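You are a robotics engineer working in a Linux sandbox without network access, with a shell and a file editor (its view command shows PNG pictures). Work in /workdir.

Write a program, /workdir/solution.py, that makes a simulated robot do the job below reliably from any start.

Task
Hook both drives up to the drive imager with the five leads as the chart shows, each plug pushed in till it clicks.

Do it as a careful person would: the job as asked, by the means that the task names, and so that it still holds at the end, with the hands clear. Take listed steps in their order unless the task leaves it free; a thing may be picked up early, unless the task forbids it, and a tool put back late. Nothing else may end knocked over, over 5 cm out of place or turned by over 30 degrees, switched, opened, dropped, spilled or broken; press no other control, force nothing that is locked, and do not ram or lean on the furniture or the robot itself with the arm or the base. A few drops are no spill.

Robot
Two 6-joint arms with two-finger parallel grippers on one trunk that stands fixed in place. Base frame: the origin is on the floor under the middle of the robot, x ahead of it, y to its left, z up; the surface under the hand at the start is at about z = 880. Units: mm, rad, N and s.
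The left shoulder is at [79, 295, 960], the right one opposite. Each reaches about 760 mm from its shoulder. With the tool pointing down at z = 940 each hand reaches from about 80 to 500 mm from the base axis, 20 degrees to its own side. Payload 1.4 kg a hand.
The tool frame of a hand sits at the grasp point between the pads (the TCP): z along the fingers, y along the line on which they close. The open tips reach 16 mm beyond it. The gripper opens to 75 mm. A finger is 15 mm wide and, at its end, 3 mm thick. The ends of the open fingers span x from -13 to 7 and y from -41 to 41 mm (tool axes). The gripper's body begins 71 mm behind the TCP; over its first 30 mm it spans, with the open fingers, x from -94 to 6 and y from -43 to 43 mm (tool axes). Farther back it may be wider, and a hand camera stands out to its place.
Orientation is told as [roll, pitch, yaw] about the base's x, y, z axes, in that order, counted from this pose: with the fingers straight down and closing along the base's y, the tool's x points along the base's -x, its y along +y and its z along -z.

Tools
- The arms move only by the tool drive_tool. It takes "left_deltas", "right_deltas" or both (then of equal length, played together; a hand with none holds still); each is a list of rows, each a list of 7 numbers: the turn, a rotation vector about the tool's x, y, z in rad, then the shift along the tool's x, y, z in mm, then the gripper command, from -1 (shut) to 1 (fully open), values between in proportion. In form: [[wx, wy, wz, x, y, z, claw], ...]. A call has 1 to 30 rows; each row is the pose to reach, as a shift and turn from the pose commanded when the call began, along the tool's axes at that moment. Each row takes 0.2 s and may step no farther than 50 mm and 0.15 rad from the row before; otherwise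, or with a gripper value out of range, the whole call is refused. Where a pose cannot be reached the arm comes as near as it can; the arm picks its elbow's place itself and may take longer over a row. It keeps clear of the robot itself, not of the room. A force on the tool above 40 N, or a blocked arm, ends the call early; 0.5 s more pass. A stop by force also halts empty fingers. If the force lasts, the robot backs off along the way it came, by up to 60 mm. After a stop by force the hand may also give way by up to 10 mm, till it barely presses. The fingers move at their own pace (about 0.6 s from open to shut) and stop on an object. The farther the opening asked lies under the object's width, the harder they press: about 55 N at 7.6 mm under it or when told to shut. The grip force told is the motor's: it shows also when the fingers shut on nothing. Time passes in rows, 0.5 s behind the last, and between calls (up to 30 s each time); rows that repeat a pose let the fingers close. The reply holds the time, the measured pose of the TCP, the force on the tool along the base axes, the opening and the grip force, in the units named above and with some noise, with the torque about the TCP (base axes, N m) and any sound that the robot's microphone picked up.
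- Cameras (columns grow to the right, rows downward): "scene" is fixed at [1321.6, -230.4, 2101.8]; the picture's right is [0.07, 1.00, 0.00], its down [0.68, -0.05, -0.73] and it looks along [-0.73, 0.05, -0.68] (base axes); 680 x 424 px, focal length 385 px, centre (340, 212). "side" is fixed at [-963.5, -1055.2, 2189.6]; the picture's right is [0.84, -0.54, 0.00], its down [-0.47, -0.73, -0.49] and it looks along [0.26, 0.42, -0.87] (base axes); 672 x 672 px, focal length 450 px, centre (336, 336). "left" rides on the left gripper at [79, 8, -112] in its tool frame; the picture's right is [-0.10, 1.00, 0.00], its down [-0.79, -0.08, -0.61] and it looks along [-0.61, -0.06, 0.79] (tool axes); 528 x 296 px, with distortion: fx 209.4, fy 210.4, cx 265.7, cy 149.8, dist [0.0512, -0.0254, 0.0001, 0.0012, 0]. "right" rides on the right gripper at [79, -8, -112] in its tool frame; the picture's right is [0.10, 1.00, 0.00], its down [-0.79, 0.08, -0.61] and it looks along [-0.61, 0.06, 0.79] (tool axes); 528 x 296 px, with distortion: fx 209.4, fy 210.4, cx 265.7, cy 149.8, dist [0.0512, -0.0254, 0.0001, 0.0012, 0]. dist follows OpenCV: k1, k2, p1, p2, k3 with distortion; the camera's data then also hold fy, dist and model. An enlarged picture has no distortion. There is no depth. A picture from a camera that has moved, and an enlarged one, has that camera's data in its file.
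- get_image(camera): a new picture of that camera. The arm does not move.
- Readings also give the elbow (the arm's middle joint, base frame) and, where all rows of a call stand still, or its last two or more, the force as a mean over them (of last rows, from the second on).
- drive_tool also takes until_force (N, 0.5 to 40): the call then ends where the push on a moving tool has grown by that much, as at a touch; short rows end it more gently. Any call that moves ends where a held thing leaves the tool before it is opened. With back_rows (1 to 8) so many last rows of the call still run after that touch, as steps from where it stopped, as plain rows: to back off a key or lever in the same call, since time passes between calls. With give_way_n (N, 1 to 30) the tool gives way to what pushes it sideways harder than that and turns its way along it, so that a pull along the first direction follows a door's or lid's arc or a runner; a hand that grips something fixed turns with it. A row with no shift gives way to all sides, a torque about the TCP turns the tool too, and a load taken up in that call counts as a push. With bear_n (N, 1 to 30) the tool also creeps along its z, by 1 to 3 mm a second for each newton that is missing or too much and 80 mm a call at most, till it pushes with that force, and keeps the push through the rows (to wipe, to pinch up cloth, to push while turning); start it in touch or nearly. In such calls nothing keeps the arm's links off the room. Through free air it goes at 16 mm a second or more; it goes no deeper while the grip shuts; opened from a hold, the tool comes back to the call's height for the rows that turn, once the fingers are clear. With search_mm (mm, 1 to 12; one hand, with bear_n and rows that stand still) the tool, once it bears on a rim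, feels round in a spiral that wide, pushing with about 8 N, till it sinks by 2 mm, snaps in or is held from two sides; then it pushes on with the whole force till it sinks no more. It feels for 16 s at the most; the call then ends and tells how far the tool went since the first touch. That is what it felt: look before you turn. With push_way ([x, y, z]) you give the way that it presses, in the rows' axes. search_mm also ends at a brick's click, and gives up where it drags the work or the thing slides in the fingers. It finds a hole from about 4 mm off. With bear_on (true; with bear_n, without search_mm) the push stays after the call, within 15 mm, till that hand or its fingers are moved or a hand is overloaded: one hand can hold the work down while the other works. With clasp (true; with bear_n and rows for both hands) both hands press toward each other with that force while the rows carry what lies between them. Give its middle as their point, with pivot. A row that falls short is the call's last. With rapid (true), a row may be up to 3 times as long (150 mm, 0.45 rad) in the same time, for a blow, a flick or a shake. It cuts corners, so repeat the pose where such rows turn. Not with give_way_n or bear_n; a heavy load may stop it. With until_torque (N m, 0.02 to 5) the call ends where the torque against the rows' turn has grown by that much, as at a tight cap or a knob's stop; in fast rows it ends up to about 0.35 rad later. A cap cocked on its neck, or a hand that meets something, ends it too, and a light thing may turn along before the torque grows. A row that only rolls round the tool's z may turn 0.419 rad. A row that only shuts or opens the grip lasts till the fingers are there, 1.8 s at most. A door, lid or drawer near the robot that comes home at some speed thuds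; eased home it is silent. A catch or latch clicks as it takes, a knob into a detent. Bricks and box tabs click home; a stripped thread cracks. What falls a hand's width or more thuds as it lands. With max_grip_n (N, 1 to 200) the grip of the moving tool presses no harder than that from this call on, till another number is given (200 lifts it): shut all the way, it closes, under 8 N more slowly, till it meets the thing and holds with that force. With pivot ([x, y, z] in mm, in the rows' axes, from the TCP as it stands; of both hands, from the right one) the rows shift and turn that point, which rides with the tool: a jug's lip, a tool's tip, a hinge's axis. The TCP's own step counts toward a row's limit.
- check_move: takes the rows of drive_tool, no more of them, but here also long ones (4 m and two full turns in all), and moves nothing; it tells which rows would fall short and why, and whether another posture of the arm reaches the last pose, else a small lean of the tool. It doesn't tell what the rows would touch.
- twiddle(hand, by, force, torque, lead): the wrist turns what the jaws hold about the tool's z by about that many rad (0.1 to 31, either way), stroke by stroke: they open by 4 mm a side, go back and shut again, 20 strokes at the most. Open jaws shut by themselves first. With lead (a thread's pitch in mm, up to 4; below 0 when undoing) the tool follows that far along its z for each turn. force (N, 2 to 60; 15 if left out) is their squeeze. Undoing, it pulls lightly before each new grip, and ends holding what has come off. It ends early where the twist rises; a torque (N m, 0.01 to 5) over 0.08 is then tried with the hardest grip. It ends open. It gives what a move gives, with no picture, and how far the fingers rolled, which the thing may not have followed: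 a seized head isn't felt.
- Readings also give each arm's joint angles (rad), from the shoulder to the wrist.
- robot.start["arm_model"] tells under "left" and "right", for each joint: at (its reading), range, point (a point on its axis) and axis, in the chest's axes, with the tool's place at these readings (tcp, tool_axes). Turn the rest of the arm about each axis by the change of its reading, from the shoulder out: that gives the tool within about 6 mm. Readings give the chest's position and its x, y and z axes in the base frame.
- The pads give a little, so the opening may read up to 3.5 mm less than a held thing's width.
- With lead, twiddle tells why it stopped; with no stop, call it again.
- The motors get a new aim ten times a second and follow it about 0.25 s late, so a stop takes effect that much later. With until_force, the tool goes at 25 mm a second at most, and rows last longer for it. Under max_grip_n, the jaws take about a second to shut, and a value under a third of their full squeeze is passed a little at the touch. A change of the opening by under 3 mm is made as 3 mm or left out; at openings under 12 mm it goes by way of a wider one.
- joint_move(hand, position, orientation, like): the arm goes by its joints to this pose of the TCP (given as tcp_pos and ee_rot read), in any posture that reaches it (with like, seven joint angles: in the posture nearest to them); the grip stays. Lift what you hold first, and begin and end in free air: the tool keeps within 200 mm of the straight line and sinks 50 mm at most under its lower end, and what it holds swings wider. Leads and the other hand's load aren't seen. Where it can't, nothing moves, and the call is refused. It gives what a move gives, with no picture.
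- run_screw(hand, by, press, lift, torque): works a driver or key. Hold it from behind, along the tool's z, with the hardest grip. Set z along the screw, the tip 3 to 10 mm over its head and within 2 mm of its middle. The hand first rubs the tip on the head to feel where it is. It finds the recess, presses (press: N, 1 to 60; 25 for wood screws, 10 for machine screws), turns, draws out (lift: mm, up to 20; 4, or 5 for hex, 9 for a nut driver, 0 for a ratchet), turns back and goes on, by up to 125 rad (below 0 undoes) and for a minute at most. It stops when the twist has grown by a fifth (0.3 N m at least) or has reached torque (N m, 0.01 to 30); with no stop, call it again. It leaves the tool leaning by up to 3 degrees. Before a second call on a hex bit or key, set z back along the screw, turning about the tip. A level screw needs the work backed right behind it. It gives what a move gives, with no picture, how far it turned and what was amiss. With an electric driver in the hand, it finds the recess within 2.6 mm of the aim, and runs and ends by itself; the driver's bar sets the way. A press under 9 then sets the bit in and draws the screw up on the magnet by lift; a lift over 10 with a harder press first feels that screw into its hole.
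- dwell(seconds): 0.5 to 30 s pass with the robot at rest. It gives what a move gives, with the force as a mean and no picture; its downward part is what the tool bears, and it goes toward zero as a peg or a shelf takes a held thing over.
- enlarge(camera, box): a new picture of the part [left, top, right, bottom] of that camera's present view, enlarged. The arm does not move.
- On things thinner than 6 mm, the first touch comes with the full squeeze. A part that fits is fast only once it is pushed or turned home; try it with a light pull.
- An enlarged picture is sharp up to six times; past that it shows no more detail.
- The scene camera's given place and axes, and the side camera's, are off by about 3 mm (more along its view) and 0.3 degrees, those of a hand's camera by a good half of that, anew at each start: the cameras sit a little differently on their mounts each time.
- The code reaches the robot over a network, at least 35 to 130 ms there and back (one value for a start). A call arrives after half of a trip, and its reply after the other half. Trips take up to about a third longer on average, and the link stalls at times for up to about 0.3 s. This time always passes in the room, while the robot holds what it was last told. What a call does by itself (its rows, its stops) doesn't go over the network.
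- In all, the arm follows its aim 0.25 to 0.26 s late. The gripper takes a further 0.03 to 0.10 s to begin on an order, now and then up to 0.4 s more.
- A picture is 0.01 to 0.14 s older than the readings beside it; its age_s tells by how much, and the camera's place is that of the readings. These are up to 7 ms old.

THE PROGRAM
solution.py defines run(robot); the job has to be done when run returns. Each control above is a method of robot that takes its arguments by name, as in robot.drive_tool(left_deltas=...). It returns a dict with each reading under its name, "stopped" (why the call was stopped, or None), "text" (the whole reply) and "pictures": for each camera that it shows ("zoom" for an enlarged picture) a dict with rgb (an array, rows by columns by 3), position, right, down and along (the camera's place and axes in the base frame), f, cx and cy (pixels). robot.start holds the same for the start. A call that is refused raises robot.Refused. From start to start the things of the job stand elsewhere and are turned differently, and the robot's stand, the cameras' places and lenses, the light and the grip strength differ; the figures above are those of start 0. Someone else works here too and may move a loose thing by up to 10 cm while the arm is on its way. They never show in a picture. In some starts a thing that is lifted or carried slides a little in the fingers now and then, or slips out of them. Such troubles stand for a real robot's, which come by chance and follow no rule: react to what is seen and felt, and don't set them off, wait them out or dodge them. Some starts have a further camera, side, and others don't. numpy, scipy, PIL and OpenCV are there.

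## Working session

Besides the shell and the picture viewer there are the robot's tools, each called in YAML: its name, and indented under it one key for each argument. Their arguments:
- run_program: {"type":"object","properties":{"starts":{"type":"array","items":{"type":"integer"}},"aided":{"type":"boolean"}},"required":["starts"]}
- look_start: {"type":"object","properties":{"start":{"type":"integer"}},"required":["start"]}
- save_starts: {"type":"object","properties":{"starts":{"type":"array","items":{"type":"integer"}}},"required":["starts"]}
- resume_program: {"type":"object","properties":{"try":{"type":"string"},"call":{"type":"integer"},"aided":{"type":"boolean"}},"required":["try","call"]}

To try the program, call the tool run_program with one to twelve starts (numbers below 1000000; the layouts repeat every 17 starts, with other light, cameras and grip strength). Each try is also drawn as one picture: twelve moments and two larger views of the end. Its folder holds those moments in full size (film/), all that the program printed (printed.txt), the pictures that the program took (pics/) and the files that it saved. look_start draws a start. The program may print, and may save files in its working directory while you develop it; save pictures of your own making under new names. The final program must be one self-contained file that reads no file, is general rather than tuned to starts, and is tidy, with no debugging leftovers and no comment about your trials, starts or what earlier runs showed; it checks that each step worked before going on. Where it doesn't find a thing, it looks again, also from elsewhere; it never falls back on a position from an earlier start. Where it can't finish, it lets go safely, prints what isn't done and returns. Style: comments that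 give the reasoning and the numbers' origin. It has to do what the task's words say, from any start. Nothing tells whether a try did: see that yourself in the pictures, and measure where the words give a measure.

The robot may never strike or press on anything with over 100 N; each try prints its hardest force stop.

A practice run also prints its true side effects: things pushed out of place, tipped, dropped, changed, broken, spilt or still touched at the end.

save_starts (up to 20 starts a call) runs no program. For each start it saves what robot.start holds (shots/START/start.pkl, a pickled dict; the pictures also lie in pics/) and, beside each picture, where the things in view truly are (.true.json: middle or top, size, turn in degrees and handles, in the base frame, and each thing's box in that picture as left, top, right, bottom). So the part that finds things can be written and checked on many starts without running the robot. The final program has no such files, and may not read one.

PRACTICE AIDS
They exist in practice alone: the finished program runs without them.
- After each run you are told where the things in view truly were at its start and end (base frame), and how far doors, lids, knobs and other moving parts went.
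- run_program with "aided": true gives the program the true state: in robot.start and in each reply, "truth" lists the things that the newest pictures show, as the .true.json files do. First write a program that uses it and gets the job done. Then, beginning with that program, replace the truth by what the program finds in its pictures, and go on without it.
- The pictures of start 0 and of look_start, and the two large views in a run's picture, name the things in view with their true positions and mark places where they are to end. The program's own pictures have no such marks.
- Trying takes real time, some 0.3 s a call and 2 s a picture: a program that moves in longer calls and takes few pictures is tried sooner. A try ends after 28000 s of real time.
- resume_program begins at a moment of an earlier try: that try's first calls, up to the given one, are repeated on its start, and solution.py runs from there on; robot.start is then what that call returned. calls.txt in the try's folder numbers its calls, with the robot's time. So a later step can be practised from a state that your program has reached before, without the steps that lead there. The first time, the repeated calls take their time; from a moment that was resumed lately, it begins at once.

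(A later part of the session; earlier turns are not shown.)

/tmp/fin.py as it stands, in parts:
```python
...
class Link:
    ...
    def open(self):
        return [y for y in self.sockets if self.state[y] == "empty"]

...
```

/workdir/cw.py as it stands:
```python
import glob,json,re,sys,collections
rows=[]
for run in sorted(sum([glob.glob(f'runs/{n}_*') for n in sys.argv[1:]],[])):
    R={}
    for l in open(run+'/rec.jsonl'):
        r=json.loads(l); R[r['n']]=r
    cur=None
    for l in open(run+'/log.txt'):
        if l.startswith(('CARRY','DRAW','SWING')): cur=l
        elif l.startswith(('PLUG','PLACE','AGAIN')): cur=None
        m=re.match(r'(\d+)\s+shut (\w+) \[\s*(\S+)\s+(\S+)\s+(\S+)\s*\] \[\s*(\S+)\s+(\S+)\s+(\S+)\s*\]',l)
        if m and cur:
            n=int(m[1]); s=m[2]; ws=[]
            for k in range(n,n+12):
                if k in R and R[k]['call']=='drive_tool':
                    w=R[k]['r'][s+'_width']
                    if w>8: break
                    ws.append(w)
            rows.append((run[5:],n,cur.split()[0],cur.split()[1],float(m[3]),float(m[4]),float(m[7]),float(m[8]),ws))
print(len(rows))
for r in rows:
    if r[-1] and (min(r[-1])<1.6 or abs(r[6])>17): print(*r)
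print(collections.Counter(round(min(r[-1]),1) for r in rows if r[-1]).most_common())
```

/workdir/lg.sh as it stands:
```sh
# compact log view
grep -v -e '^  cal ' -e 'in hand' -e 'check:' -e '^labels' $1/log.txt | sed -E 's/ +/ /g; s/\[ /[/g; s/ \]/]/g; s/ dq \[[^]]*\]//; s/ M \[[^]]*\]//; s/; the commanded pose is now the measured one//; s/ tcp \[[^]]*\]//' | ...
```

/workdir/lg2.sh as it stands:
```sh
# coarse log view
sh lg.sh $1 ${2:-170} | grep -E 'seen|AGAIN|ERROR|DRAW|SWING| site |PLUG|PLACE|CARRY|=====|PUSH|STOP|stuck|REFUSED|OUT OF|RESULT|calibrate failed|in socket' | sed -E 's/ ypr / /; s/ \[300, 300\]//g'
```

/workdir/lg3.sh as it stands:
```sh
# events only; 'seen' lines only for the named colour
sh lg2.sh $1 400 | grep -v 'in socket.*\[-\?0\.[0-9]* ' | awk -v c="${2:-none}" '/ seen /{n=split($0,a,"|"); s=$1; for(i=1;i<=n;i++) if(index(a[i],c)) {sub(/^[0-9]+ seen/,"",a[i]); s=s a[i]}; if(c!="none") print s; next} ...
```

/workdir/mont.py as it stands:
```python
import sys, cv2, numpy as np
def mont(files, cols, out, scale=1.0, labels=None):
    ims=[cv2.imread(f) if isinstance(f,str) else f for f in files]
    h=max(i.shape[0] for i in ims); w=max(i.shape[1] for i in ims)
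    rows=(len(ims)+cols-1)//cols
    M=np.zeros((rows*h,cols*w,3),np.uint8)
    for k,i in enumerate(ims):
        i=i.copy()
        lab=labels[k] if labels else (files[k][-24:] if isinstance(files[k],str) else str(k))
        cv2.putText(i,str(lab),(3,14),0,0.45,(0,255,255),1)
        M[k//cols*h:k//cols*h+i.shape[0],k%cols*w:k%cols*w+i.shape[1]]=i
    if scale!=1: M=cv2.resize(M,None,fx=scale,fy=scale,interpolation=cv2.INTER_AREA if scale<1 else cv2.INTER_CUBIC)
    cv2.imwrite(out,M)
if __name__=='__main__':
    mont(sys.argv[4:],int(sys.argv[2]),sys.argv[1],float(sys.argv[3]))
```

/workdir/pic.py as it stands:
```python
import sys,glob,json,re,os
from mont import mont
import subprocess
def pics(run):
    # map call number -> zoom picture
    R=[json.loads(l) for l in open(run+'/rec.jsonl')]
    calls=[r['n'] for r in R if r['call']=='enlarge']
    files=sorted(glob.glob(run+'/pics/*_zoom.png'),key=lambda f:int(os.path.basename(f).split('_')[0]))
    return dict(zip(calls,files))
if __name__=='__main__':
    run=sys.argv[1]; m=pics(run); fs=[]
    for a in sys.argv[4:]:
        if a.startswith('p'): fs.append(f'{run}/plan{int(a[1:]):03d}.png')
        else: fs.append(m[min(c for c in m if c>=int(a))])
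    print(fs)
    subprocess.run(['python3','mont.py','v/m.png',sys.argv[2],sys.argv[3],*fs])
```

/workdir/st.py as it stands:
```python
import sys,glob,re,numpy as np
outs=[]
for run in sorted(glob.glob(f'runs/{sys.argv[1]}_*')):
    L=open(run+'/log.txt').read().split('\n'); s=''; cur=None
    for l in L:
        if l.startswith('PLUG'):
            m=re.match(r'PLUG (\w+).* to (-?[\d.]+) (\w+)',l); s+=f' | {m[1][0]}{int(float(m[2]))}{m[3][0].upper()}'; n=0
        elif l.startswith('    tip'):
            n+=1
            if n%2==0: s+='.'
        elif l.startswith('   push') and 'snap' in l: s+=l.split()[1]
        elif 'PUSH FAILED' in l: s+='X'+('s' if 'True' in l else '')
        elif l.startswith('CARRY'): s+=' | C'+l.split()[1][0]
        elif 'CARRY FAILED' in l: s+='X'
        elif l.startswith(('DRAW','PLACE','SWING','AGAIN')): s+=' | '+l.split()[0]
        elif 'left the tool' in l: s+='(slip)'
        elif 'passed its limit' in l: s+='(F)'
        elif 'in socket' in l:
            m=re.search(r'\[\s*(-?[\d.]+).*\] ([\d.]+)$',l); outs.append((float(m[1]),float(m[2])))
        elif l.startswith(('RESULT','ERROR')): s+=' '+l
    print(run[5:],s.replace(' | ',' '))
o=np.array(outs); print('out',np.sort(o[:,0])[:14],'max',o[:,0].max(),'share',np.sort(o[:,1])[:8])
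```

run_program:
  starts: [259,260,261,262,263,264,265,266,267,268,269,275]

```text
start 259: the program ran to its end; ended at 636 s after 461 calls; force stops 0; side effects: none; picture: runs/062_start259/film.png
truly, at the start (base frame, mm): red data lead middle [333.0, -168.0, 743.0]; red data plug middle [406.0, -105.0, 745.0], turned -66.0 degrees; red data plug middle [428.0, -156.0, 745.0], turned -66.0 degrees; yellow power lead middle [431.0, 407.0, 743.0]; yellow power plug middle [527.0, 398.0, 745.0], turned -112.0 degrees; yellow power plug middle [506.0, 346.0, 745.0], turned -112.0 degrees; green serial lead middle [297.0, -6.0, 743.0]; green serial plug middle [368.0, 59.0, 745.0], turned -64.0 degrees; green serial plug middle [393.0, 9.0, 745.0], turned -64.0 degrees; yellow power lead middle [353.0, -267.0, 743.0]; yellow power plug middle [434.0, -215.0, 745.0], turned -74.0 degrees; yellow power plug middle [449.0, -268.0, 745.0], turned -74.0 degrees; blue data lead middle [281.0, 162.0, 743.0]; blue data plug middle [378.0, 169.0, 745.0], turned -103.0 degrees; blue data plug middle [366.0, 115.0, 745.0], turned -103.0 degrees
truly, at the end (base frame, mm): red data lead middle [382.0, 141.0, 760.0]; red data plug middle [466.0, 225.0, 776.0], turned -89.0 degrees; red data plug middle [466.0, 58.0, 776.0], turned -91.0 degrees; yellow power lead middle [380.0, 184.0, 761.0]; yellow power plug middle [466.0, 264.0, 775.0], turned -90.0 degrees; yellow power plug middle [466.0, 105.0, 776.0], turned -90.0 degrees; green serial lead middle [383.0, 104.0, 759.0]; green serial plug middle [466.0, 192.0, 776.0], turned -89.0 degrees; green serial plug middle [466.0, 18.0, 776.0], turned -90.0 degrees; yellow power lead middle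 [379.0, -101.0, 759.0]; yellow power plug middle [466.0, -30.0, 776.0], turned -89.0 degrees; yellow power plug middle [466.0, -170.0, 776.0], turned -90.0 degrees; blue data lead middle [379.0, -144.0, 759.0]; blue data plug middle [466.0, -77.0, 776.0], turned -89.0 degrees; blue data plug middle [466.0, -214.0, 776.0], turned -90.0 degrees; plug-in power module middle [320.0, 573.0, 763.0], turned -90.0 degrees
All ten plugs are home.

start 260: the program ran to its end; ended at 1645 s after 1155 calls; force stops 0; side effects: none; picture: runs/062_start260/film.png
truly, at the start (base frame, mm): red data lead middle [304.0, -79.0, 743.0]; red data plug middle [400.0, -95.0, 745.0], turned -115.0 degrees; red data plug middle [375.0, -141.0, 745.0], turned -115.0 degrees; yellow power lead middle [401.0, 318.0, 743.0]; yellow power plug middle [475.0, 380.0, 745.0], turned -67.0 degrees; yellow power plug middle [497.0, 329.0, 745.0], turned -67.0 degrees; green serial lead middle [312.0, -8.0, 768.0]; green serial plug middle [392.0, 18.0, 746.0], turned -42.0 degrees; green serial plug middle [404.0, -30.0, 749.0], turned -15.0 degrees; yellow power lead middle [630.0, -330.0, 743.0]; yellow power plug middle [674.0, -238.0, 745.0], turned -70.0 degrees; yellow power plug middle [693.0, -291.0, 745.0], turned -70.0 degrees; blue data lead middle [336.0, 96.0, 743.0]; blue data plug middle [432.0, 105.0, 745.0], turned -101.0 degrees; blue data plug middle [421.0, 50.0, 745.0], turned -101.0 degrees
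truly, at the end (base frame, mm): red data lead middle [382.0, 91.0, 760.0]; red data plug middle [466.0, 175.0, 776.0], turned -89.0 degrees; red data plug middle [466.0, 9.0, 776.0], turned -92.0 degrees; yellow power lead middle [381.0, 133.0, 760.0]; yellow power plug middle [466.0, 214.0, 776.0], turned -89.0 degrees; yellow power plug middle [466.0, 55.0, 776.0], turned -90.0 degrees; green serial lead middle [383.0, 56.0, 759.0]; green serial plug middle [466.0, 142.0, 776.0], turned -90.0 degrees; green serial plug middle [466.0, -32.0, 776.0], turned -90.0 degrees; yellow power lead middle [425.0, -130.0, 781.0]; yellow power plug middle [465.0, -81.0, 776.0], turned 91.0 degrees; yellow power plug middle [465.0, -219.0, 776.0], turned -95.0 degrees; blue data lead middle [423.0, -150.0, 767.0]; blue data plug middle [466.0, -127.0, 775.0], turned -90.0 degrees; blue data plug middle [466.0, -264.0, 776.0], turned -91.0 degrees; plug-in power module middle [320.0, 523.0, 763.0], turned -90.0 degrees
All ten plugs are home.

start 261: the program ran to its end; ended at 704 s after 463 calls; force stops 0; side effects: none; picture: runs/062_start261/film.png
truly, at the start (base frame, mm): red data lead middle [331.0, -267.0, 743.0]; red data plug middle [403.0, -203.0, 745.0], turned -65.0 degrees; red data plug middle [427.0, -254.0, 745.0], turned -65.0 degrees; yellow power lead middle [420.0, 253.0, 743.0]; yellow power plug middle [483.0, 327.0, 745.0], turned -57.0 degrees; yellow power plug middle [513.0, 280.0, 745.0], turned -57.0 degrees; green serial lead middle [332.0, -66.0, 743.0]; green serial plug middle [428.0, -74.0, 745.0], turned -112.0 degrees; green serial plug middle [407.0, -126.0, 745.0], turned -112.0 degrees; yellow power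 lead middle [424.0, -422.0, 743.0]; yellow power plug middle [521.0, -416.0, 745.0], turned -103.0 degrees; yellow power plug middle [508.0, -470.0, 745.0], turned -103.0 degrees; blue data lead middle [337.0, 50.0, 743.0]; blue data plug middle [433.0, 40.0, 745.0], turned -113.0 degrees; blue data plug middle [412.0, -12.0, 745.0], turned -113.0 degrees; plug-in power module middle [320.0, 473.0, 763.0], turned -90.0 degrees
truly, at the end (base frame, mm): red data lead middle [383.0, 40.0, 759.0]; red data plug middle [466.0, 125.0, 776.0], turned -89.0 degrees; yellow power lead middle [382.0, 84.0, 758.0]; yellow power plug middle [466.0, 164.0, 776.0], turned -90.0 degrees; yellow power plug middle [466.0, 5.0, 776.0], turned -90.0 degrees; green serial lead middle [384.0, 4.0, 757.0]; green serial plug middle [466.0, 92.0, 775.0], turned -89.0 degrees; green serial plug middle [466.0, -82.0, 776.0], turned -90.0 degrees; yellow power lead middle [379.0, -201.0, 758.0]; yellow power plug middle [466.0, -130.0, 776.0], turned -90.0 degrees; yellow power plug middle [466.0, -270.0, 776.0], turned -90.0 degrees; blue data lead middle [379.0, -244.0, 759.0]; blue data plug middle [466.0, -177.0, 776.0], turned -90.0 degrees; blue data plug middle [466.0, -314.0, 776.0], turned -90.0 degrees; plug-in power module middle [320.0, 473.0, 763.0], turned -90.0 degrees; slim graphics card middle [465.0, 470.0, 783.0], turned -90.0 degrees
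All ten plugs are home.

start 262: the program ran to its end; ended at 659 s after 449 calls; force stops 0; side effects: none; picture: runs/062_start262/film.png
truly, at the start (base frame, mm): red data lead middle [341.0, -49.0, 743.0]; red data plug middle [436.0, -64.0, 745.0], turned -116.0 degrees; red data plug middle [411.0, -115.0, 745.0], turned -116.0 degrees; yellow power lead middle [478.0, 474.0, 743.0]; yellow power plug middle [570.0, 445.0, 745.0], turned -124.0 degrees; yellow power plug middle [539.0, 399.0, 745.0], turned -124.0 degrees; green serial lead middle [316.0, 59.0, 743.0]; green serial plug middle [411.0, 41.0, 745.0], turned -118.0 degrees; green serial plug middle [385.0, -9.0, 745.0], turned -118.0 degrees; yellow power lead middle [598.0, -301.0, 743.0]; yellow power plug middle [694.0, -275.0, 745.0], turned -99.0 degrees; yellow power plug middle [685.0, -330.0, 745.0], turned -99.0 degrees; blue data lead middle [341.0, 158.0, 743.0]; blue data plug middle [437.0, 146.0, 745.0], turned -114.0 degrees; blue data plug middle [414.0, 94.0, 745.0], turned -114.0 degrees
truly, at the end (base frame, mm): red data lead middle [382.0, 141.0, 758.0]; red data plug middle [466.0, 225.0, 776.0], turned -89.0 degrees; red data plug middle [466.0, 58.0, 776.0], turned -91.0 degrees; yellow power lead middle [381.0, 184.0, 759.0]; yellow power plug middle [466.0, 264.0, 776.0], turned -90.0 degrees; yellow power plug middle [466.0, 105.0, 776.0], turned -90.0 degrees; green serial lead middle [384.0, 105.0, 758.0]; green serial plug middle [466.0, 192.0, 776.0], turned -90.0 degrees; green serial plug middle [466.0, 18.0, 776.0], turned -91.0 degrees; yellow power lead middle [379.0, -93.0, 762.0]; yellow power plug middle [466.0, -170.0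, 776.0], turned 90.0 degrees; yellow power plug middle [466.0, -30.0, 776.0], turned 90.0 degrees; blue data lead middle [378.0, -145.0, 761.0]; blue data plug middle [466.0, -77.0, 776.0], turned -89.0 degrees; blue data plug middle [466.0, -214.0, 776.0], turned -90.0 degrees; plug-in power module middle [320.0, 573.0, 763.0], turned -90.0 degrees
All ten plugs are home.

start 263: the program ran to its end; ended at 735 s after 575 calls; force stops 0; side effects: none; picture: runs/062_start263/film.png
truly, at the start (base frame, mm): red data lead middle [285.0, -96.0, 743.0]; red data plug middle [380.0, -84.0, 745.0], turned -100.0 degrees; red data plug middle [371.0, -139.0, 745.0], turned -100.0 degrees; yellow power lead middle [393.0, 377.0, 743.0]; yellow power plug middle [465.0, 442.0, 745.0], turned -65.0 degrees; yellow power plug middle [489.0, 391.0, 745.0], turned -65.0 degrees; green serial lead middle [309.0, 32.0, 743.0]; green serial plug middle [403.0, 49.0, 745.0], turned -96.0 degrees; green serial plug middle [397.0, -6.0, 745.0], turned -96.0 degrees; yellow power lead middle [495.0, -385.0, 743.0]; yellow power plug middle [565.0, -318.0, 745.0], turned -63.0 degrees; yellow power plug middle [590.0, -367.0, 745.0], turned -63.0 degrees; blue data lead middle [297.0, 144.0, 743.0]; blue data plug middle [392.0, 158.0, 745.0], turned -99.0 degrees; blue data plug middle [384.0, 103.0, 745.0], turned -99.0 degrees; laser printer cord middle [584.0, -616.0, 937.0]
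truly, at the end (base frame, mm): red data lead middle [381.0, 141.0, 762.0]; red data plug middle [466.0, 225.0, 776.0], turned -89.0 degrees; red data plug middle [466.0, 58.0, 776.0], turned -91.0 degrees; yellow power lead middle [380.0, 184.0, 763.0]; yellow power plug middle [466.0, 264.0, 775.0], turned -90.0 degrees; yellow power plug middle [466.0, 105.0, 776.0], turned -90.0 degrees; green serial lead middle [383.0, 105.0, 759.0]; green serial plug middle [466.0, 192.0, 776.0], turned -90.0 degrees; green serial plug middle [466.0, 18.0, 776.0], turned -90.0 degrees; yellow power lead middle [379.0, -101.0, 758.0]; yellow power plug middle [466.0, -30.0, 776.0], turned -90.0 degrees; yellow power plug middle [466.0, -170.0, 775.0], turned -90.0 degrees; blue data lead middle [378.0, -145.0, 759.0]; blue data plug middle [466.0, -77.0, 776.0], turned -90.0 degrees; blue data plug middle [466.0, -214.0, 776.0], turned -90.0 degrees; plug-in power module middle [320.0, 573.0, 763.0], turned -90.0 degrees
All ten plugs are home.

start 264: the program ran to its end; ended at 698 s after 530 calls; force stops 0; side effects: none; picture: runs/062_start264/film.png
truly, at the start (base frame, mm): red data lead middle [261.0, -65.0, 743.0]; red data plug middle [355.0, -46.0, 745.0], turned -96.0 degrees; red data plug middle [350.0, -101.0, 745.0], turned -95.0 degrees; yellow power lead middle [386.0, 375.0, 743.0]; yellow power plug middle [470.0, 422.0, 745.0], turned -78.0 degrees; yellow power plug middle [482.0, 367.0, 745.0], turned -78.0 degrees; green serial lead middle [341.0, 2.0, 743.0]; green serial plug middle [430.0, 31.0, 745.0], turned -84.0 degrees; green serial plug middle [436.0, -24.0, 745.0], turned -84.0 degrees; yellow power lead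 middle [409.0, -343.0, 743.0]; yellow power plug middle [501.0, -313.0, 745.0], turned -89.0 degrees; yellow power plug middle [502.0, -369.0, 745.0], turned -89.0 degrees; blue data lead middle [322.0, 135.0, 743.0]; blue data plug middle [418.0, 139.0, 745.0], turned -104.0 degrees; blue data plug middle [405.0, 85.0, 745.0], turned -104.0 degrees; plug-in power module middle [320.0, 574.0, 763.0], turned -90.0 degrees
truly, at the end (base frame, mm): red data lead middle [382.0, 144.0, 760.0]; red data plug middle [466.0, 58.0, 776.0], turned 89.0 degrees; red data plug middle [466.0, 225.0, 775.0], turned 90.0 degrees; yellow power lead middle [382.0, 184.0, 759.0]; yellow power plug middle [466.0, 264.0, 776.0], turned -89.0 degrees; yellow power plug middle [466.0, 105.0, 776.0], turned -91.0 degrees; green serial lead middle [384.0, 108.0, 758.0]; green serial plug middle [466.0, 192.0, 776.0], turned -90.0 degrees; green serial plug middle [466.0, 18.0, 776.0], turned -90.0 degrees; yellow power lead middle [379.0, -101.0, 758.0]; yellow power plug middle [466.0, -30.0, 776.0], turned -90.0 degrees; yellow power plug middle [466.0, -170.0, 776.0], turned -90.0 degrees; blue data lead middle [378.0, -145.0, 759.0]; blue data plug middle [466.0, -77.0, 776.0], turned -90.0 degrees; blue data plug middle [466.0, -214.0, 776.0], turned -90.0 degrees; plug-in power module middle [320.0, 574.0, 763.0], turned -90.0 degrees
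All ten plugs are home.

start 265: the program ran to its end; ended at 736 s after 540 calls; force stops 1, the hardest at 40 N; side effects: none; picture: runs/062_start265/film.png
truly, at the start (base frame, mm): red data lead middle [313.0, -162.0, 743.0]; red data plug middle [401.0, -122.0, 745.0], turned -82.0 degrees; red data plug middle [409.0, -177.0, 745.0], turned -82.0 degrees; yellow power lead middle [457.0, 339.0, 743.0]; yellow power plug middle [552.0, 354.0, 745.0], turned -98.0 degrees; yellow power plug middle [545.0, 299.0, 745.0], turned -98.0 degrees; green serial lead middle [344.0, -50.0, 743.0]; green serial plug middle [433.0, -14.0, 745.0], turned -84.0 degrees; green serial plug middle [438.0, -69.0, 745.0], turned -84.0 degrees; yellow power lead middle [650.0, -325.0, 743.0]; yellow power plug middle [747.0, -295.0, 745.0], turned -118.0 degrees; yellow power plug middle [721.0, -345.0, 745.0], turned -118.0 degrees; blue data lead middle [381.0, 152.0, 743.0]; blue data plug middle [478.0, 147.0, 745.0], turned -110.0 degrees; blue data plug middle [459.0, 94.0, 745.0], turned -110.0 degrees; plug-in power module middle [370.0, 523.0, 763.0], turned -90.0 degrees
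truly, at the end (base frame, mm): red data lead middle [432.0, 91.0, 760.0]; red data plug middle [516.0, 175.0, 776.0], turned -90.0 degrees; red data plug middle [516.0, 8.0, 776.0], turned -91.0 degrees; yellow power lead middle [431.0, 133.0, 760.0]; yellow power plug middle [516.0, 214.0, 775.0], turned -89.0 degrees; yellow power plug middle [516.0, 55.0, 776.0], turned -90.0 degrees; green serial lead middle [434.0, 54.0, 759.0]; green serial plug middle [516.0, 142.0, 776.0], turned -90.0 degrees; green serial plug middle [516.0, -32.0, 776.0], turned -90.0 degrees; yellow power lead middle [440.0, -126.0, 761.0]; yellow power plug middle [516.0, -220.0, 775.0], turned 90.0 degrees; yellow power plug middle [516.0, -80.0, 776.0], turned 90.0 degrees; blue data lead middle [428.0, -196.0, 758.0]; blue data plug middle [516.0, -128.0, 776.0], turned -89.0 degrees; blue data plug middle [516.0, -264.0, 775.0], turned -90.0 degrees; plug-in power module middle [370.0, 523.0, 763.0], turned -90.0 degrees
All ten plugs are home.

start 266: the program ran to its end; ended at 647 s after 467 calls; force stops 0; side effects: none; picture: runs/062_start266/film.png
truly, at the start (base frame, mm): red data lead middle [347.0, -117.0, 743.0]; red data plug middle [426.0, -62.0, 745.0], turned -73.0 degrees; red data plug middle [443.0, -116.0, 745.0], turned -73.0 degrees; yellow power lead middle [453.0, 338.0, 743.0]; yellow power plug middle [525.0, 402.0, 745.0], turned -65.0 degrees; yellow power plug middle [548.0, 351.0, 745.0], turned -65.0 degrees; green serial lead middle [324.0, 62.0, 743.0]; green serial plug middle [416.0, 34.0, 745.0], turned -124.0 degrees; green serial plug middle [385.0, -12.0, 745.0], turned -123.0 degrees; yellow power lead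 middle [488.0, -351.0, 743.0]; yellow power plug middle [569.0, -298.0, 745.0], turned -73.0 degrees; yellow power plug middle [585.0, -351.0, 745.0], turned -73.0 degrees; blue data lead middle [293.0, 80.0, 744.0]; blue data plug middle [358.0, 151.0, 745.0], turned -58.0 degrees; blue data plug middle [387.0, 104.0, 746.0], turned -60.0 degrees
truly, at the end (base frame, mm): red data lead middle [383.0, 141.0, 758.0]; red data plug middle [466.0, 225.0, 776.0], turned -90.0 degrees; red data plug middle [466.0, 58.0, 776.0], turned -90.0 degrees; yellow power lead middle [382.0, 184.0, 758.0]; yellow power plug middle [466.0, 264.0, 776.0], turned -91.0 degrees; yellow power plug middle [466.0, 105.0, 776.0], turned -90.0 degrees; green serial lead middle [384.0, 105.0, 758.0]; green serial plug middle [466.0, 192.0, 776.0], turned -90.0 degrees; green serial plug middle [466.0, 18.0, 776.0], turned -90.0 degrees; yellow power lead middle [379.0, -101.0, 758.0]; yellow power plug middle [466.0, -30.0, 776.0], turned -89.0 degrees; yellow power plug middle [466.0, -170.0, 776.0], turned -90.0 degrees; blue data lead middle [378.0, -145.0, 760.0]; blue data plug middle [466.0, -77.0, 776.0], turned -90.0 degrees; blue data plug middle [466.0, -214.0, 776.0], turned -90.0 degrees; plug-in power module middle [320.0, 573.0, 763.0], turned -90.0 degrees
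All ten plugs are home.

start 267: the program ran to its end; ended at 642 s after 478 calls; force stops 0; side effects: none; picture: runs/062_start267/film.png
truly, at the start (base frame, mm): red data lead middle [321.0, -119.0, 743.0]; red data plug middle [393.0, -54.0, 745.0], turned -65.0 degrees; red data plug middle [417.0, -105.0, 745.0], turned -65.0 degrees; yellow power lead middle [580.0, 410.0, 743.0]; yellow power plug middle [674.0, 390.0, 745.0], turned -119.0 degrees; yellow power plug middle [647.0, 341.0, 745.0], turned -119.0 degrees; green serial lead middle [339.0, 31.0, 743.0]; green serial plug middle [434.0, 43.0, 745.0], turned -99.0 degrees; green serial plug middle [425.0, -12.0, 745.0], turned -99.0 degrees; yellow power lead middle [361.0, -298.0, 743.0]; yellow power plug middle [439.0, -241.0, 745.0], turned -70.0 degrees; yellow power plug middle [458.0, -293.0, 745.0], turned -70.0 degrees; blue data lead middle [308.0, 128.0, 743.0]; blue data plug middle [395.0, 170.0, 745.0], turned -81.0 degrees; blue data plug middle [404.0, 114.0, 745.0], turned -81.0 degrees
truly, at the end (base frame, mm): red data lead middle [382.0, 141.0, 759.0]; red data plug middle [466.0, 225.0, 776.0], turned -89.0 degrees; red data plug middle [466.0, 58.0, 776.0], turned -91.0 degrees; yellow power lead middle [382.0, 184.0, 759.0]; yellow power plug middle [466.0, 264.0, 776.0], turned -90.0 degrees; yellow power plug middle [466.0, 105.0, 776.0], turned -90.0 degrees; green serial lead middle [384.0, 105.0, 758.0]; green serial plug middle [466.0, 192.0, 776.0], turned -90.0 degrees; green serial plug middle [466.0, 18.0, 776.0], turned -90.0 degrees; yellow power lead middle [379.0, -100.0, 758.0]; yellow power plug middle [466.0, -30.0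, 776.0], turned -90.0 degrees; yellow power plug middle [466.0, -170.0, 776.0], turned -90.0 degrees; blue data lead middle [378.0, -145.0, 760.0]; blue data plug middle [466.0, -77.0, 776.0], turned -90.0 degrees; blue data plug middle [466.0, -214.0, 776.0], turned -90.0 degrees; plug-in power module middle [320.0, 573.0, 763.0], turned -90.0 degrees
All ten plugs are home.

start 268: the program ran to its end; ended at 641 s after 493 calls; force stops 1, the hardest at 40 N; side effects: none; picture: runs/062_start268/film.png
truly, at the start (base frame, mm): red data lead middle [316.0, -176.0, 743.0]; red data plug middle [409.0, -153.0, 745.0], turned -93.0 degrees; red data plug middle [406.0, -209.0, 745.0], turned -93.0 degrees; yellow power lead middle [631.0, 270.0, 743.0]; yellow power plug middle [713.0, 238.0, 745.0], turned -113.0 degrees; yellow power plug middle [691.0, 187.0, 745.0], turned -113.0 degrees; green serial lead middle [297.0, -45.0, 743.0]; green serial plug middle [393.0, -33.0, 745.0], turned -99.0 degrees; green serial plug middle [383.0, -88.0, 745.0], turned -100.0 degrees; yellow power lead middle [411.0, -402.0, 743.0]; yellow power plug middle [496.0, -357.0, 745.0], turned -79.0 degrees; yellow power plug middle [507.0, -412.0, 745.0], turned -79.0 degrees; blue data lead middle [338.0, 34.0, 743.0]; blue data plug middle [431.0, 60.0, 745.0], turned -90.0 degrees; blue data plug middle [430.0, 4.0, 745.0], turned -91.0 degrees; plug-in power module middle [320.0, 523.0, 763.0], turned -90.0 degrees
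truly, at the end (base frame, mm): red data lead middle [382.0, 91.0, 759.0]; red data plug middle [466.0, 175.0, 776.0], turned -90.0 degrees; red data plug middle [466.0, 8.0, 776.0], turned -91.0 degrees; yellow power lead middle [383.0, 146.0, 759.0]; yellow power plug middle [466.0, 214.0, 776.0], turned -90.0 degrees; yellow power plug middle [466.0, 55.0, 776.0], turned -90.0 degrees; green serial lead middle [384.0, 55.0, 758.0]; green serial plug middle [466.0, 142.0, 776.0], turned -90.0 degrees; green serial plug middle [466.0, -32.0, 776.0], turned -91.0 degrees; yellow power lead middle [379.0, -151.0, 758.0]; yellow power plug middle [466.0, -80.0, 776.0], turned -89.0 degrees; yellow power plug middle [466.0, -220.0, 776.0], turned -90.0 degrees; blue data lead middle [379.0, -194.0, 759.0]; blue data plug middle [466.0, -127.0, 776.0], turned -90.0 degrees; blue data plug middle [466.0, -264.0, 776.0], turned -90.0 degrees; plug-in power module middle [320.0, 523.0, 763.0], turned -90.0 degrees
All ten plugs are home.

start 269: the program ran to its end; ended at 635 s after 465 calls; force stops 2, the hardest at 40 N; side effects: none; picture: runs/062_start269/film.png
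truly, at the start (base frame, mm): red data lead middle [303.0, -152.0, 743.0]; red data plug middle [394.0, -120.0, 745.0], turned -87.0 degrees; red data plug middle [396.0, -176.0, 745.0], turned -87.0 degrees; yellow power lead middle [534.0, 341.0, 743.0]; yellow power plug middle [621.0, 383.0, 745.0], turned -81.0 degrees; yellow power plug middle [630.0, 328.0, 745.0], turned -81.0 degrees; green serial lead middle [347.0, -21.0, 743.0]; green serial plug middle [440.0, 3.0, 745.0], turned -92.0 degrees; green serial plug middle [438.0, -53.0, 745.0], turned -92.0 degrees; yellow power lead middle [484.0, -412.0, 743.0]; yellow power plug middle [577.0, -387.0, 745.0], turned -92.0 degrees; yellow power plug middle [575.0, -443.0, 745.0], turned -92.0 degrees; blue data lead middle [348.0, 123.0, 743.0]; blue data plug middle [439.0, 153.0, 745.0], turned -88.0 degrees; blue data plug middle [441.0, 97.0, 745.0], turned -88.0 degrees; plug-in power module middle [320.0, 523.0, 763.0], turned -90.0 degrees
truly, at the end (base frame, mm): red data lead middle [382.0, 91.0, 759.0]; red data plug middle [466.0, 175.0, 775.0], turned -90.0 degrees; red data plug middle [466.0, 8.0, 776.0], turned -91.0 degrees; yellow power lead middle [380.0, 134.0, 761.0]; yellow power plug middle [465.0, 214.0, 776.0], turned -90.0 degrees; yellow power plug middle [466.0, 55.0, 776.0], turned -90.0 degrees; green serial lead middle [384.0, 55.0, 758.0]; green serial plug middle [466.0, 142.0, 776.0], turned -90.0 degrees; green serial plug middle [466.0, -32.0, 776.0], turned -90.0 degrees; yellow power lead middle [379.0, -151.0, 758.0]; yellow power plug middle [466.0, -80.0, 776.0], turned -89.0 degrees; yellow power plug middle [466.0, -220.0, 776.0], turned -91.0 degrees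; blue data lead middle [379.0, -194.0, 759.0]; blue data plug middle [466.0, -127.0, 776.0], turned -90.0 degrees; blue data plug middle [466.0, -264.0, 776.0], turned -90.0 degrees; plug-in power module middle [320.0, 523.0, 763.0], turned -90.0 degrees
All ten plugs are home.

start 275: the program ran to its end; ended at 694 s after 506 calls; force stops 1, the hardest at 40 N; side effects: none; picture: runs/062_start275/film.png
truly, at the start (base frame, mm): red data lead middle [364.0, -42.0, 743.0]; red data plug middle [460.0, -49.0, 745.0], turned -111.0 degrees; red data plug middle [439.0, -102.0, 745.0], turned -111.0 degrees; yellow power lead middle [639.0, 427.0, 743.0]; yellow power plug middle [735.0, 420.0, 745.0], turned -110.0 degrees; yellow power plug middle [716.0, 368.0, 745.0], turned -110.0 degrees; green serial lead middle [358.0, 73.0, 744.0]; green serial plug middle [455.0, 75.0, 746.0], turned -106.0 degrees; green serial plug middle [438.0, 21.0, 745.0], turned -105.0 degrees; yellow power lead middle [676.0, -359.0, 742.0]; yellow power plug middle [736.0, -283.0, 745.0], turned -55.0 degrees; yellow power plug middle [768.0, -329.0, 745.0], turned -55.0 degrees; blue data lead middle [388.0, 104.0, 743.0]; blue data plug middle [447.0, 178.0, 745.0], turned -60.0 degrees; blue data plug middle [484.0, 132.0, 745.0], turned -57.0 degrees; plug-in power module middle [370.0, 623.0, 763.0], turned -90.0 degrees
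truly, at the end (base frame, mm): red data lead middle [432.0, 192.0, 758.0]; red data plug middle [516.0, 275.0, 776.0], turned -89.0 degrees; red data plug middle [516.0, 108.0, 776.0], turned -91.0 degrees; yellow power lead middle [431.0, 234.0, 760.0]; yellow power plug middle [516.0, 314.0, 776.0], turned -90.0 degrees; yellow power plug middle [516.0, 155.0, 776.0], turned -90.0 degrees; green serial lead middle [434.0, 155.0, 757.0]; green serial plug middle [516.0, 242.0, 776.0], turned -90.0 degrees; green serial plug middle [516.0, 68.0, 776.0], turned -90.0 degrees; yellow power lead middle [429.0, -48.0, 758.0]; yellow power plug middle [516.0, 20.0, 776.0], turned -90.0 degrees; yellow power plug middle [515.0, -119.0, 776.0], turned -92.0 degrees; blue data lead middle [428.0, -95.0, 760.0]; blue data plug middle [516.0, -27.0, 776.0], turned -89.0 degrees; blue data plug middle [516.0, -164.0, 776.0], turned -90.0 degrees
All ten plugs are home.
```

```bash
cd /workdir; cp -r src src_062; python3 st.py 062; python3 cw.py 062; grep -h strands runs/062_*/log.txt | sort | uniq -c | sort -k3,3n -k1,1nr | head -20; sh lg3.sh runs/062_start260 yellow 130 | awk '/imager target power/{c++} c>=1' | head -70
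```

```text
062_start259  Cr Cy Cb g3R...32 g177L.26 r43L.18 r210L.26 Cy y90L.32 y249L.32 y-185R.26 y-45R.26 b-92R.26 b-229R.26 RESULT []
062_start260  Cb CgX Cy Cr Cr g177L.32 g3L.26 r43L...18 r210L.26 y90L.32 y249L.26 Cy Cy y-185R.32 y-45R y-45R SWING y-45R y-45R SWING PLACE PLACE SWING PLACE PLACE SWING DRAW Cb Cb Cb Cb Cy b-92R b-92R CbX b-92R.26 SWING DRAW DRAW DRAW DRAW DRAW b-229R.18 y-45R....32 RESULT []
062_start261  Cy Cr Cy Cb g177L...26 g3L..26 r43L.26 r210L.18 y90L.26 y249L.32 y-185R.32 y-45R.32 b-92R.26 b-229R.18 RESULT []
062_start262  Cb Cr g177L.26 g3R.26 r43L.26 r210L.26 Cy y90L.32 y249L.32 Cy y-185R.26 y-45R.26 b-92R.18 b-229R.18 RESULT []
062_start263  Cb g177L.18 g3L.26 CrX Cr r43L..26 r210L.18 Cy y90L.32 y249L.32 Cy Cy y-185R.......32 y-45R.32 b-92R..26 b-229R.26 RESULT []
062_start264  Cr Cb Cr g177L.32 g3L.26 r43L..26 DRAW r210L.26 Cy y90L.32 y249L...32 Cy y-185R.26 y-45R.26 b-92R.26 b-229R.18 AGAIN RESULT []
062_start265  Cb g177L..32 g3L..26 Cr r43L.26 r210L.26 Cy y90L..26 y249L..26 Cy Cy y-185R....32 y-45R.(F)26 b-92R.18 b-229R.18 RESULT []
062_start266  Cb g177L.26 g3L.26 Cy Cr r43L..18 r210L.26 y90L.32 y249L.26 Cy y-45R...32 y-185R.32 b-92R.18 b-229R.18 RESULT []
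062_start267  Cr Cy Cb g177L.26 g3L.26 r43L..26 r210L.18 Cy y90L.26 y249L.32 y-185R.26 y-45R..32 b-92R...26 b-229R.26 RESULT []
062_start268  Cb g177L.26 g3R..26 Cr r43L....18 r210L.26 Cy y90L.32 y249L.32 Cy y-45R.26 y-185R.(F)32 b-92R.32 b-229R.26 AGAIN RESULT []
062_start269  Cb g3R.32 g177L.32 Cr r43L.26 r210L(F)(F).26 Cy y90L.(F)32 y249L.26 Cy y-45R.26 y-185R.32 b-92R.18 b-229R.18 RESULT []
062_start275  Cg Cb g3L.26 g177L.(F)32 Cr r43L.32 r210L...26 Cy y90L.26 y249L.26 Cy y-185R.26 y-45R.26 b-92R.26 b-229R.26 RESULT []
out [-6.7 -6.5 -2.8 -1.6 -1.5 -1.4 -1.4 -1.3 -1.3 -1.2 -1.2 -1.1 -0.9 -0.9] max 0.5 share [0.14 0.15 0.63 0.67 0.78 0.79 0.79 0.8 ]
71
062_start260 64 CARRY green -233.3 19.7 -0.1 0.1 [0.0]
062_start260 465 SWING yellow -143.4 -173.6 0.3 -0.1 [0.0]
062_start260 930 DRAW blue -156.5 -157.6 -0.3 -0.5 [0.0]
062_start265 36 CARRY blue -205.6 214.0 -17.4 0.1 [3.1, 3.1, 3.1, 3.1, 3.2]
062_start275 354 CARRY yellow 114.0 -406.8 -21.8 -9.7 [3.2, 3.2, 3.2, 3.2, 3.2]
[(3.2, 26), (3.1, 8), (3.3, 7), (3.4, 7), (2.9, 6), (3.5, 3), (0.0, 3), (3.6, 2), (3.0, 2), (2.6, 1), (5.0, 1), (2.8, 1), (2.4, 1), (2.5, 1)]
      1    strands 0 uneven 0.0 over the edge 49
      1    strands 0 uneven 96.0 over the edge 0
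      5    strands 1 uneven 0.0 over the edge 0
      2    strands 1 uneven 48.0 over the edge 0
      1    strands 1 uneven 24.0 over the edge 0
     45    strands 2 uneven 0.0 over the edge 0
      5    strands 2 uneven 12.0 over the edge 0
      3    strands 2 uneven 24.0 over the edge 0
      2    strands 2 uneven 36.0 over the edge 0
===== ('imager target power', 'target power')
347
352 yellow (215,-255,20) (197,-201,23) [234, 0]
CARRY yellow [206 -228] by right at [115 -341] longer 150 to -114 cost 0 0
calibrate failed
385 yellow (-88,-95,-41 SIDE) (-79,-130,-22)
CARRY yellow [-84 -113] by right at [-215 -136] longer 150 to -126 cost 0 1
412 yellow (-86,-99,-36) (-86,-152,-28)
PLUG yellow [-86 -152 5] [-28 -0 -0] to -185 right tilt 0
STOP (right hand): the arm was blocked
439 yellow (-81,-112,14) [288]
PLUG yellow [-81 -112 5] [14 -1 0] to -45 right tilt 0
448 yellow (-80,-111,14) [288]
PLUG yellow [-80 -111 5] [15. -1 -0] to -45 right tilt 0
457 yellow (-80,-112,14) [282]
SWING yellow right [-116 -177] 66 [-206 -149 21.] [-126 0. -180.]
474 yellow (-118,-130,31) [276]
PLUG yellow [-118 -130 5] [31 -1. -5] to -45 right tilt 0
483 yellow (-118,-129,31) [276]
PLUG yellow [-118 -129 5] [31 -1 -5] to -45 right tilt 0
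492 yellow (-120,-130,32) [270]
SWING yellow right [-143 -190] 54 [-215 -221 21.] [-76 0. -180.]
504 yellow (-126,-133,29 SIDE) [270]
PLACE yellow [-126 -133 12] [29 -1 111] to [-110. -35. 5] ypr [51 0. 0.] right [0, False] -1
515 yellow (-125,-133,28 SIDE) [270]
PLACE yellow [-126. -133 12] [28 -0 112] to [-110. -35. 5] ypr [51 0. 0.] right [0, False] -1
526 yellow (-126,-133,29 SIDE) [270]
SWING yellow right [-145 -194] 54 [-215 -221 21.] [-76 0. -180.]
538 yellow (-129,-137,30 SIDE) [270]
PLACE yellow [-129 -137 12] [30 -0 110] to [-110. -35. 5] ypr [51 0. 0.] right [0, False] -1
549 yellow (-129,-138,30 SIDE) [270]
PLACE yellow [-129 -138 12] [31. -0 110] to [-110. -35. 5] ypr [51 0. 0.] right [0, False] -1
560 yellow (-129,-138,30 SIDE) [270]
SWING yellow right [-145 -246] 102 [-180 -214 21.] [-76 0. -180.]
579 yellow (-115,-312,-20 SIDE) [300]
DRAW yellow right [-178 -275] 54 [-215 -253 26.] [-60 0. 180.]
===== ('imager target data', 'target data')
602
CARRY blue [-67 -262] by right at [-216 -273] longer 150 to -282 cost 0 28
628 yellow (-61,-260,37 SIDE) [294]
 site -318 for yellow taken by blue 595
CARRY blue [-67 -280] by right at [-212 -302] longer 150 to -360 cost 0 753
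654 yellow (-61,-269,-102) [84]
CARRY blue [-66 -347] by right at [-214 -358] longer 162 to -360 cost 12 113
680 yellow (-60,-271,56) [72]
 site -318 for yellow taken by blue 1391
CARRY blue [-67 -355] by right at [-211 -364] longer 174 to -186 cost 56 767
calibrate failed
707 yellow (-58,-273,49) [66]
CARRY yellow [-58 -273] by right at [-121 -299] longer 246 to -354 cost 797 1125
737 yellow (-124,-312,17) [54]
742 yellow (-124,-312,17) [54]
752 yellow (-125,-312,17) [48]
PLUG blue [-95 -128 6.] [95 2. 1] to -92 right tilt 0
768 yellow (-124,-313,18) [54]
773 yellow (-124,-313,18) [54]
783 yellow (-125,-312,17) [48]
PLUG blue [-95 -128 5] [95 2 1] to -92 right tilt 0
799 yellow (-123,-313,17) [54]
804 yellow (-123,-313,17) [54]
814 yellow (-124,-312,17) [48]
 site -294 for blue taken by yellow 630
NO CARRY yellow [-124 -312] 0
CARRY blue [-95 -128] by right at [-65 -215] longer 198 to -228 cost 367 724
 CARRY FAILED
840 yellow (-135,-315,26) [48]
845 yellow (-135,-315,26) [48]
855 yellow (-136,-312,22) [54]
PLUG blue [-87 -135 6] [54 -0 -0] to -92 right tilt 0
880 yellow (-158,-239,-5) [48]
```

```bash
cd /workdir; sh lg.sh runs/062_start260 140 | sed -n '/^439 seen/,/^457 seen/p' | cut -c1-140; python3 pic.py runs/062_start260 3 0.8 376 403 p412 p439 443 444
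```

```text
439 seen blue (-65,-297,0) (-73,-230,2) [300, 300] | yellow (-81,-112,14) [288]
PLUG yellow [-81.2 -112.1 5.6] ypr [14.9 -1.5 0.8] to -45 right tilt 0.5
 hover [-68. -107.4 5.8] ypr [14.2 -0.6 -1.4] 0.256
448 seen blue (-65,-298,0) (-73,-230,2) [300, 300] | yellow (-80,-111,14) [288]
PLUG yellow [-80.7 -111.9 5.7] ypr [15. -1.4 -0.1] to -45 right tilt 0.5
 hover [-67.2 -107. 5.7] ypr [14. -1.5 -0.8] 0.256
457 seen blue (-64,-298,0) (-72,-230,1) [300, 300] | yellow (-80,-112,14) [282]
['runs/062_start260/pics/419_zoom.png', 'runs/062_start260/pics/447_zoom.png', 'runs/062_start260/plan412.png', 'runs/062_start260/plan439.png', 'runs/062_start260/pics/490_zoom.png', 'runs/062_start260/pics/490_zoom.png']
```

View /workdir/v/m.png

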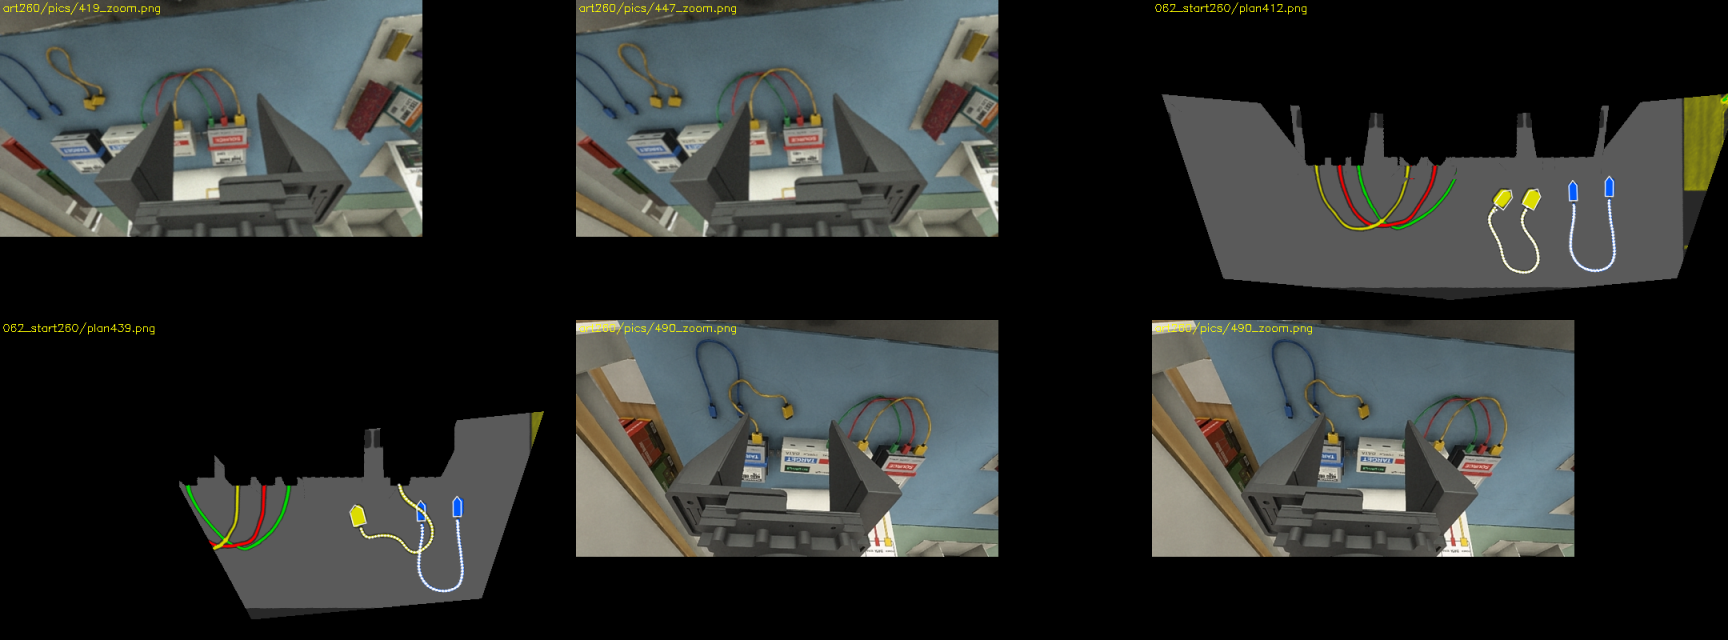

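```bash
cd /workdir; python3 - <<'E'
import json
R=[json.loads(l) for l in open('/workdir/runs/062_start260/rec.jsonl')]
print([(r['n'],r['call'][0]) for r in R[434:448]])
E
python3 pic.py runs/062_start260 2 1.1 437 439 441 442; cat src/b2_plug.py | sed -n '/^def plug_at/,$p'
```

```text
[(435, 'd'), (436, 'e'), (437, 'e'), (438, 'd'), (439, 'e'), (440, 'd'), (441, 'e'), (442, 'e'), (443, 'd'), (444, 'd'), (445, 'e'), (446, 'e'), (447, 'd'), (448, 'e')]
['runs/062_start260/pics/482_zoom.png', 'runs/062_start260/pics/484_zoom.png', 'runs/062_start260/pics/486_zoom.png', 'runs/062_start260/pics/487_zoom.png']
def plug_at(view, colour, near, yaws=np.arange(24) * np.pi / 12):
    """The plug of this colour that lies within 11 mm of a point: its pose and how well it fits."""
    kind, mm = KIND[colour], view.f / apply(inv(view.camera), near)[2]
    maps = [cv2.GaussianBlur(view.maps[c], (0, 0), 0.8 * mm) for c in (colour, "black")]
    shifts = np.stack(np.meshgrid(*[np.arange(-11, 11.3, 1.6)] * 2), -1).reshape(-1, 2) * mm

    def best_shifted(plug):
        """The guess moved to where its outline has most colour just inside and least just outside."""
        _, uv, inward, coloured = plug_outline(view, plug, kind)
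        inner, outer = (np.where(coloured[:, None], *(sample(m, line[:, None] + shifts) for m in maps))
                        for line in (uv + 1.5 * mm * inward, uv - 1.5 * mm * inward))
        score = (inner - outer).mean(0)
        middle = view.on_level(view.project(plug[:3, 3]) + shifts[score.argmax()], plug[2, 3])
        plug = pose(plug[:3, :3], middle if np.isfinite(middle).all() else plug[:3, 3])
        return score.max() + 0.2 * cord_leaves(view, colour, plug), plug

    best = (None, 0.0)
    for roll, pitch, raised, spread, handicap in RESTS:
        if best[1] + handicap < 1:
            guesses = [shift(z=raised) @ lying(*near[:2], yaw, kind, roll, pitch) for yaw in yaws]
            _, guess = max(map(best_shifted, guesses), key=lambda found: found[0])
            plug, share = fit_plug(view, colour, guess, np.diag(np.square(spread)), 4)
            if share - handicap > best[1]:
                best = plug, share
    return best
```

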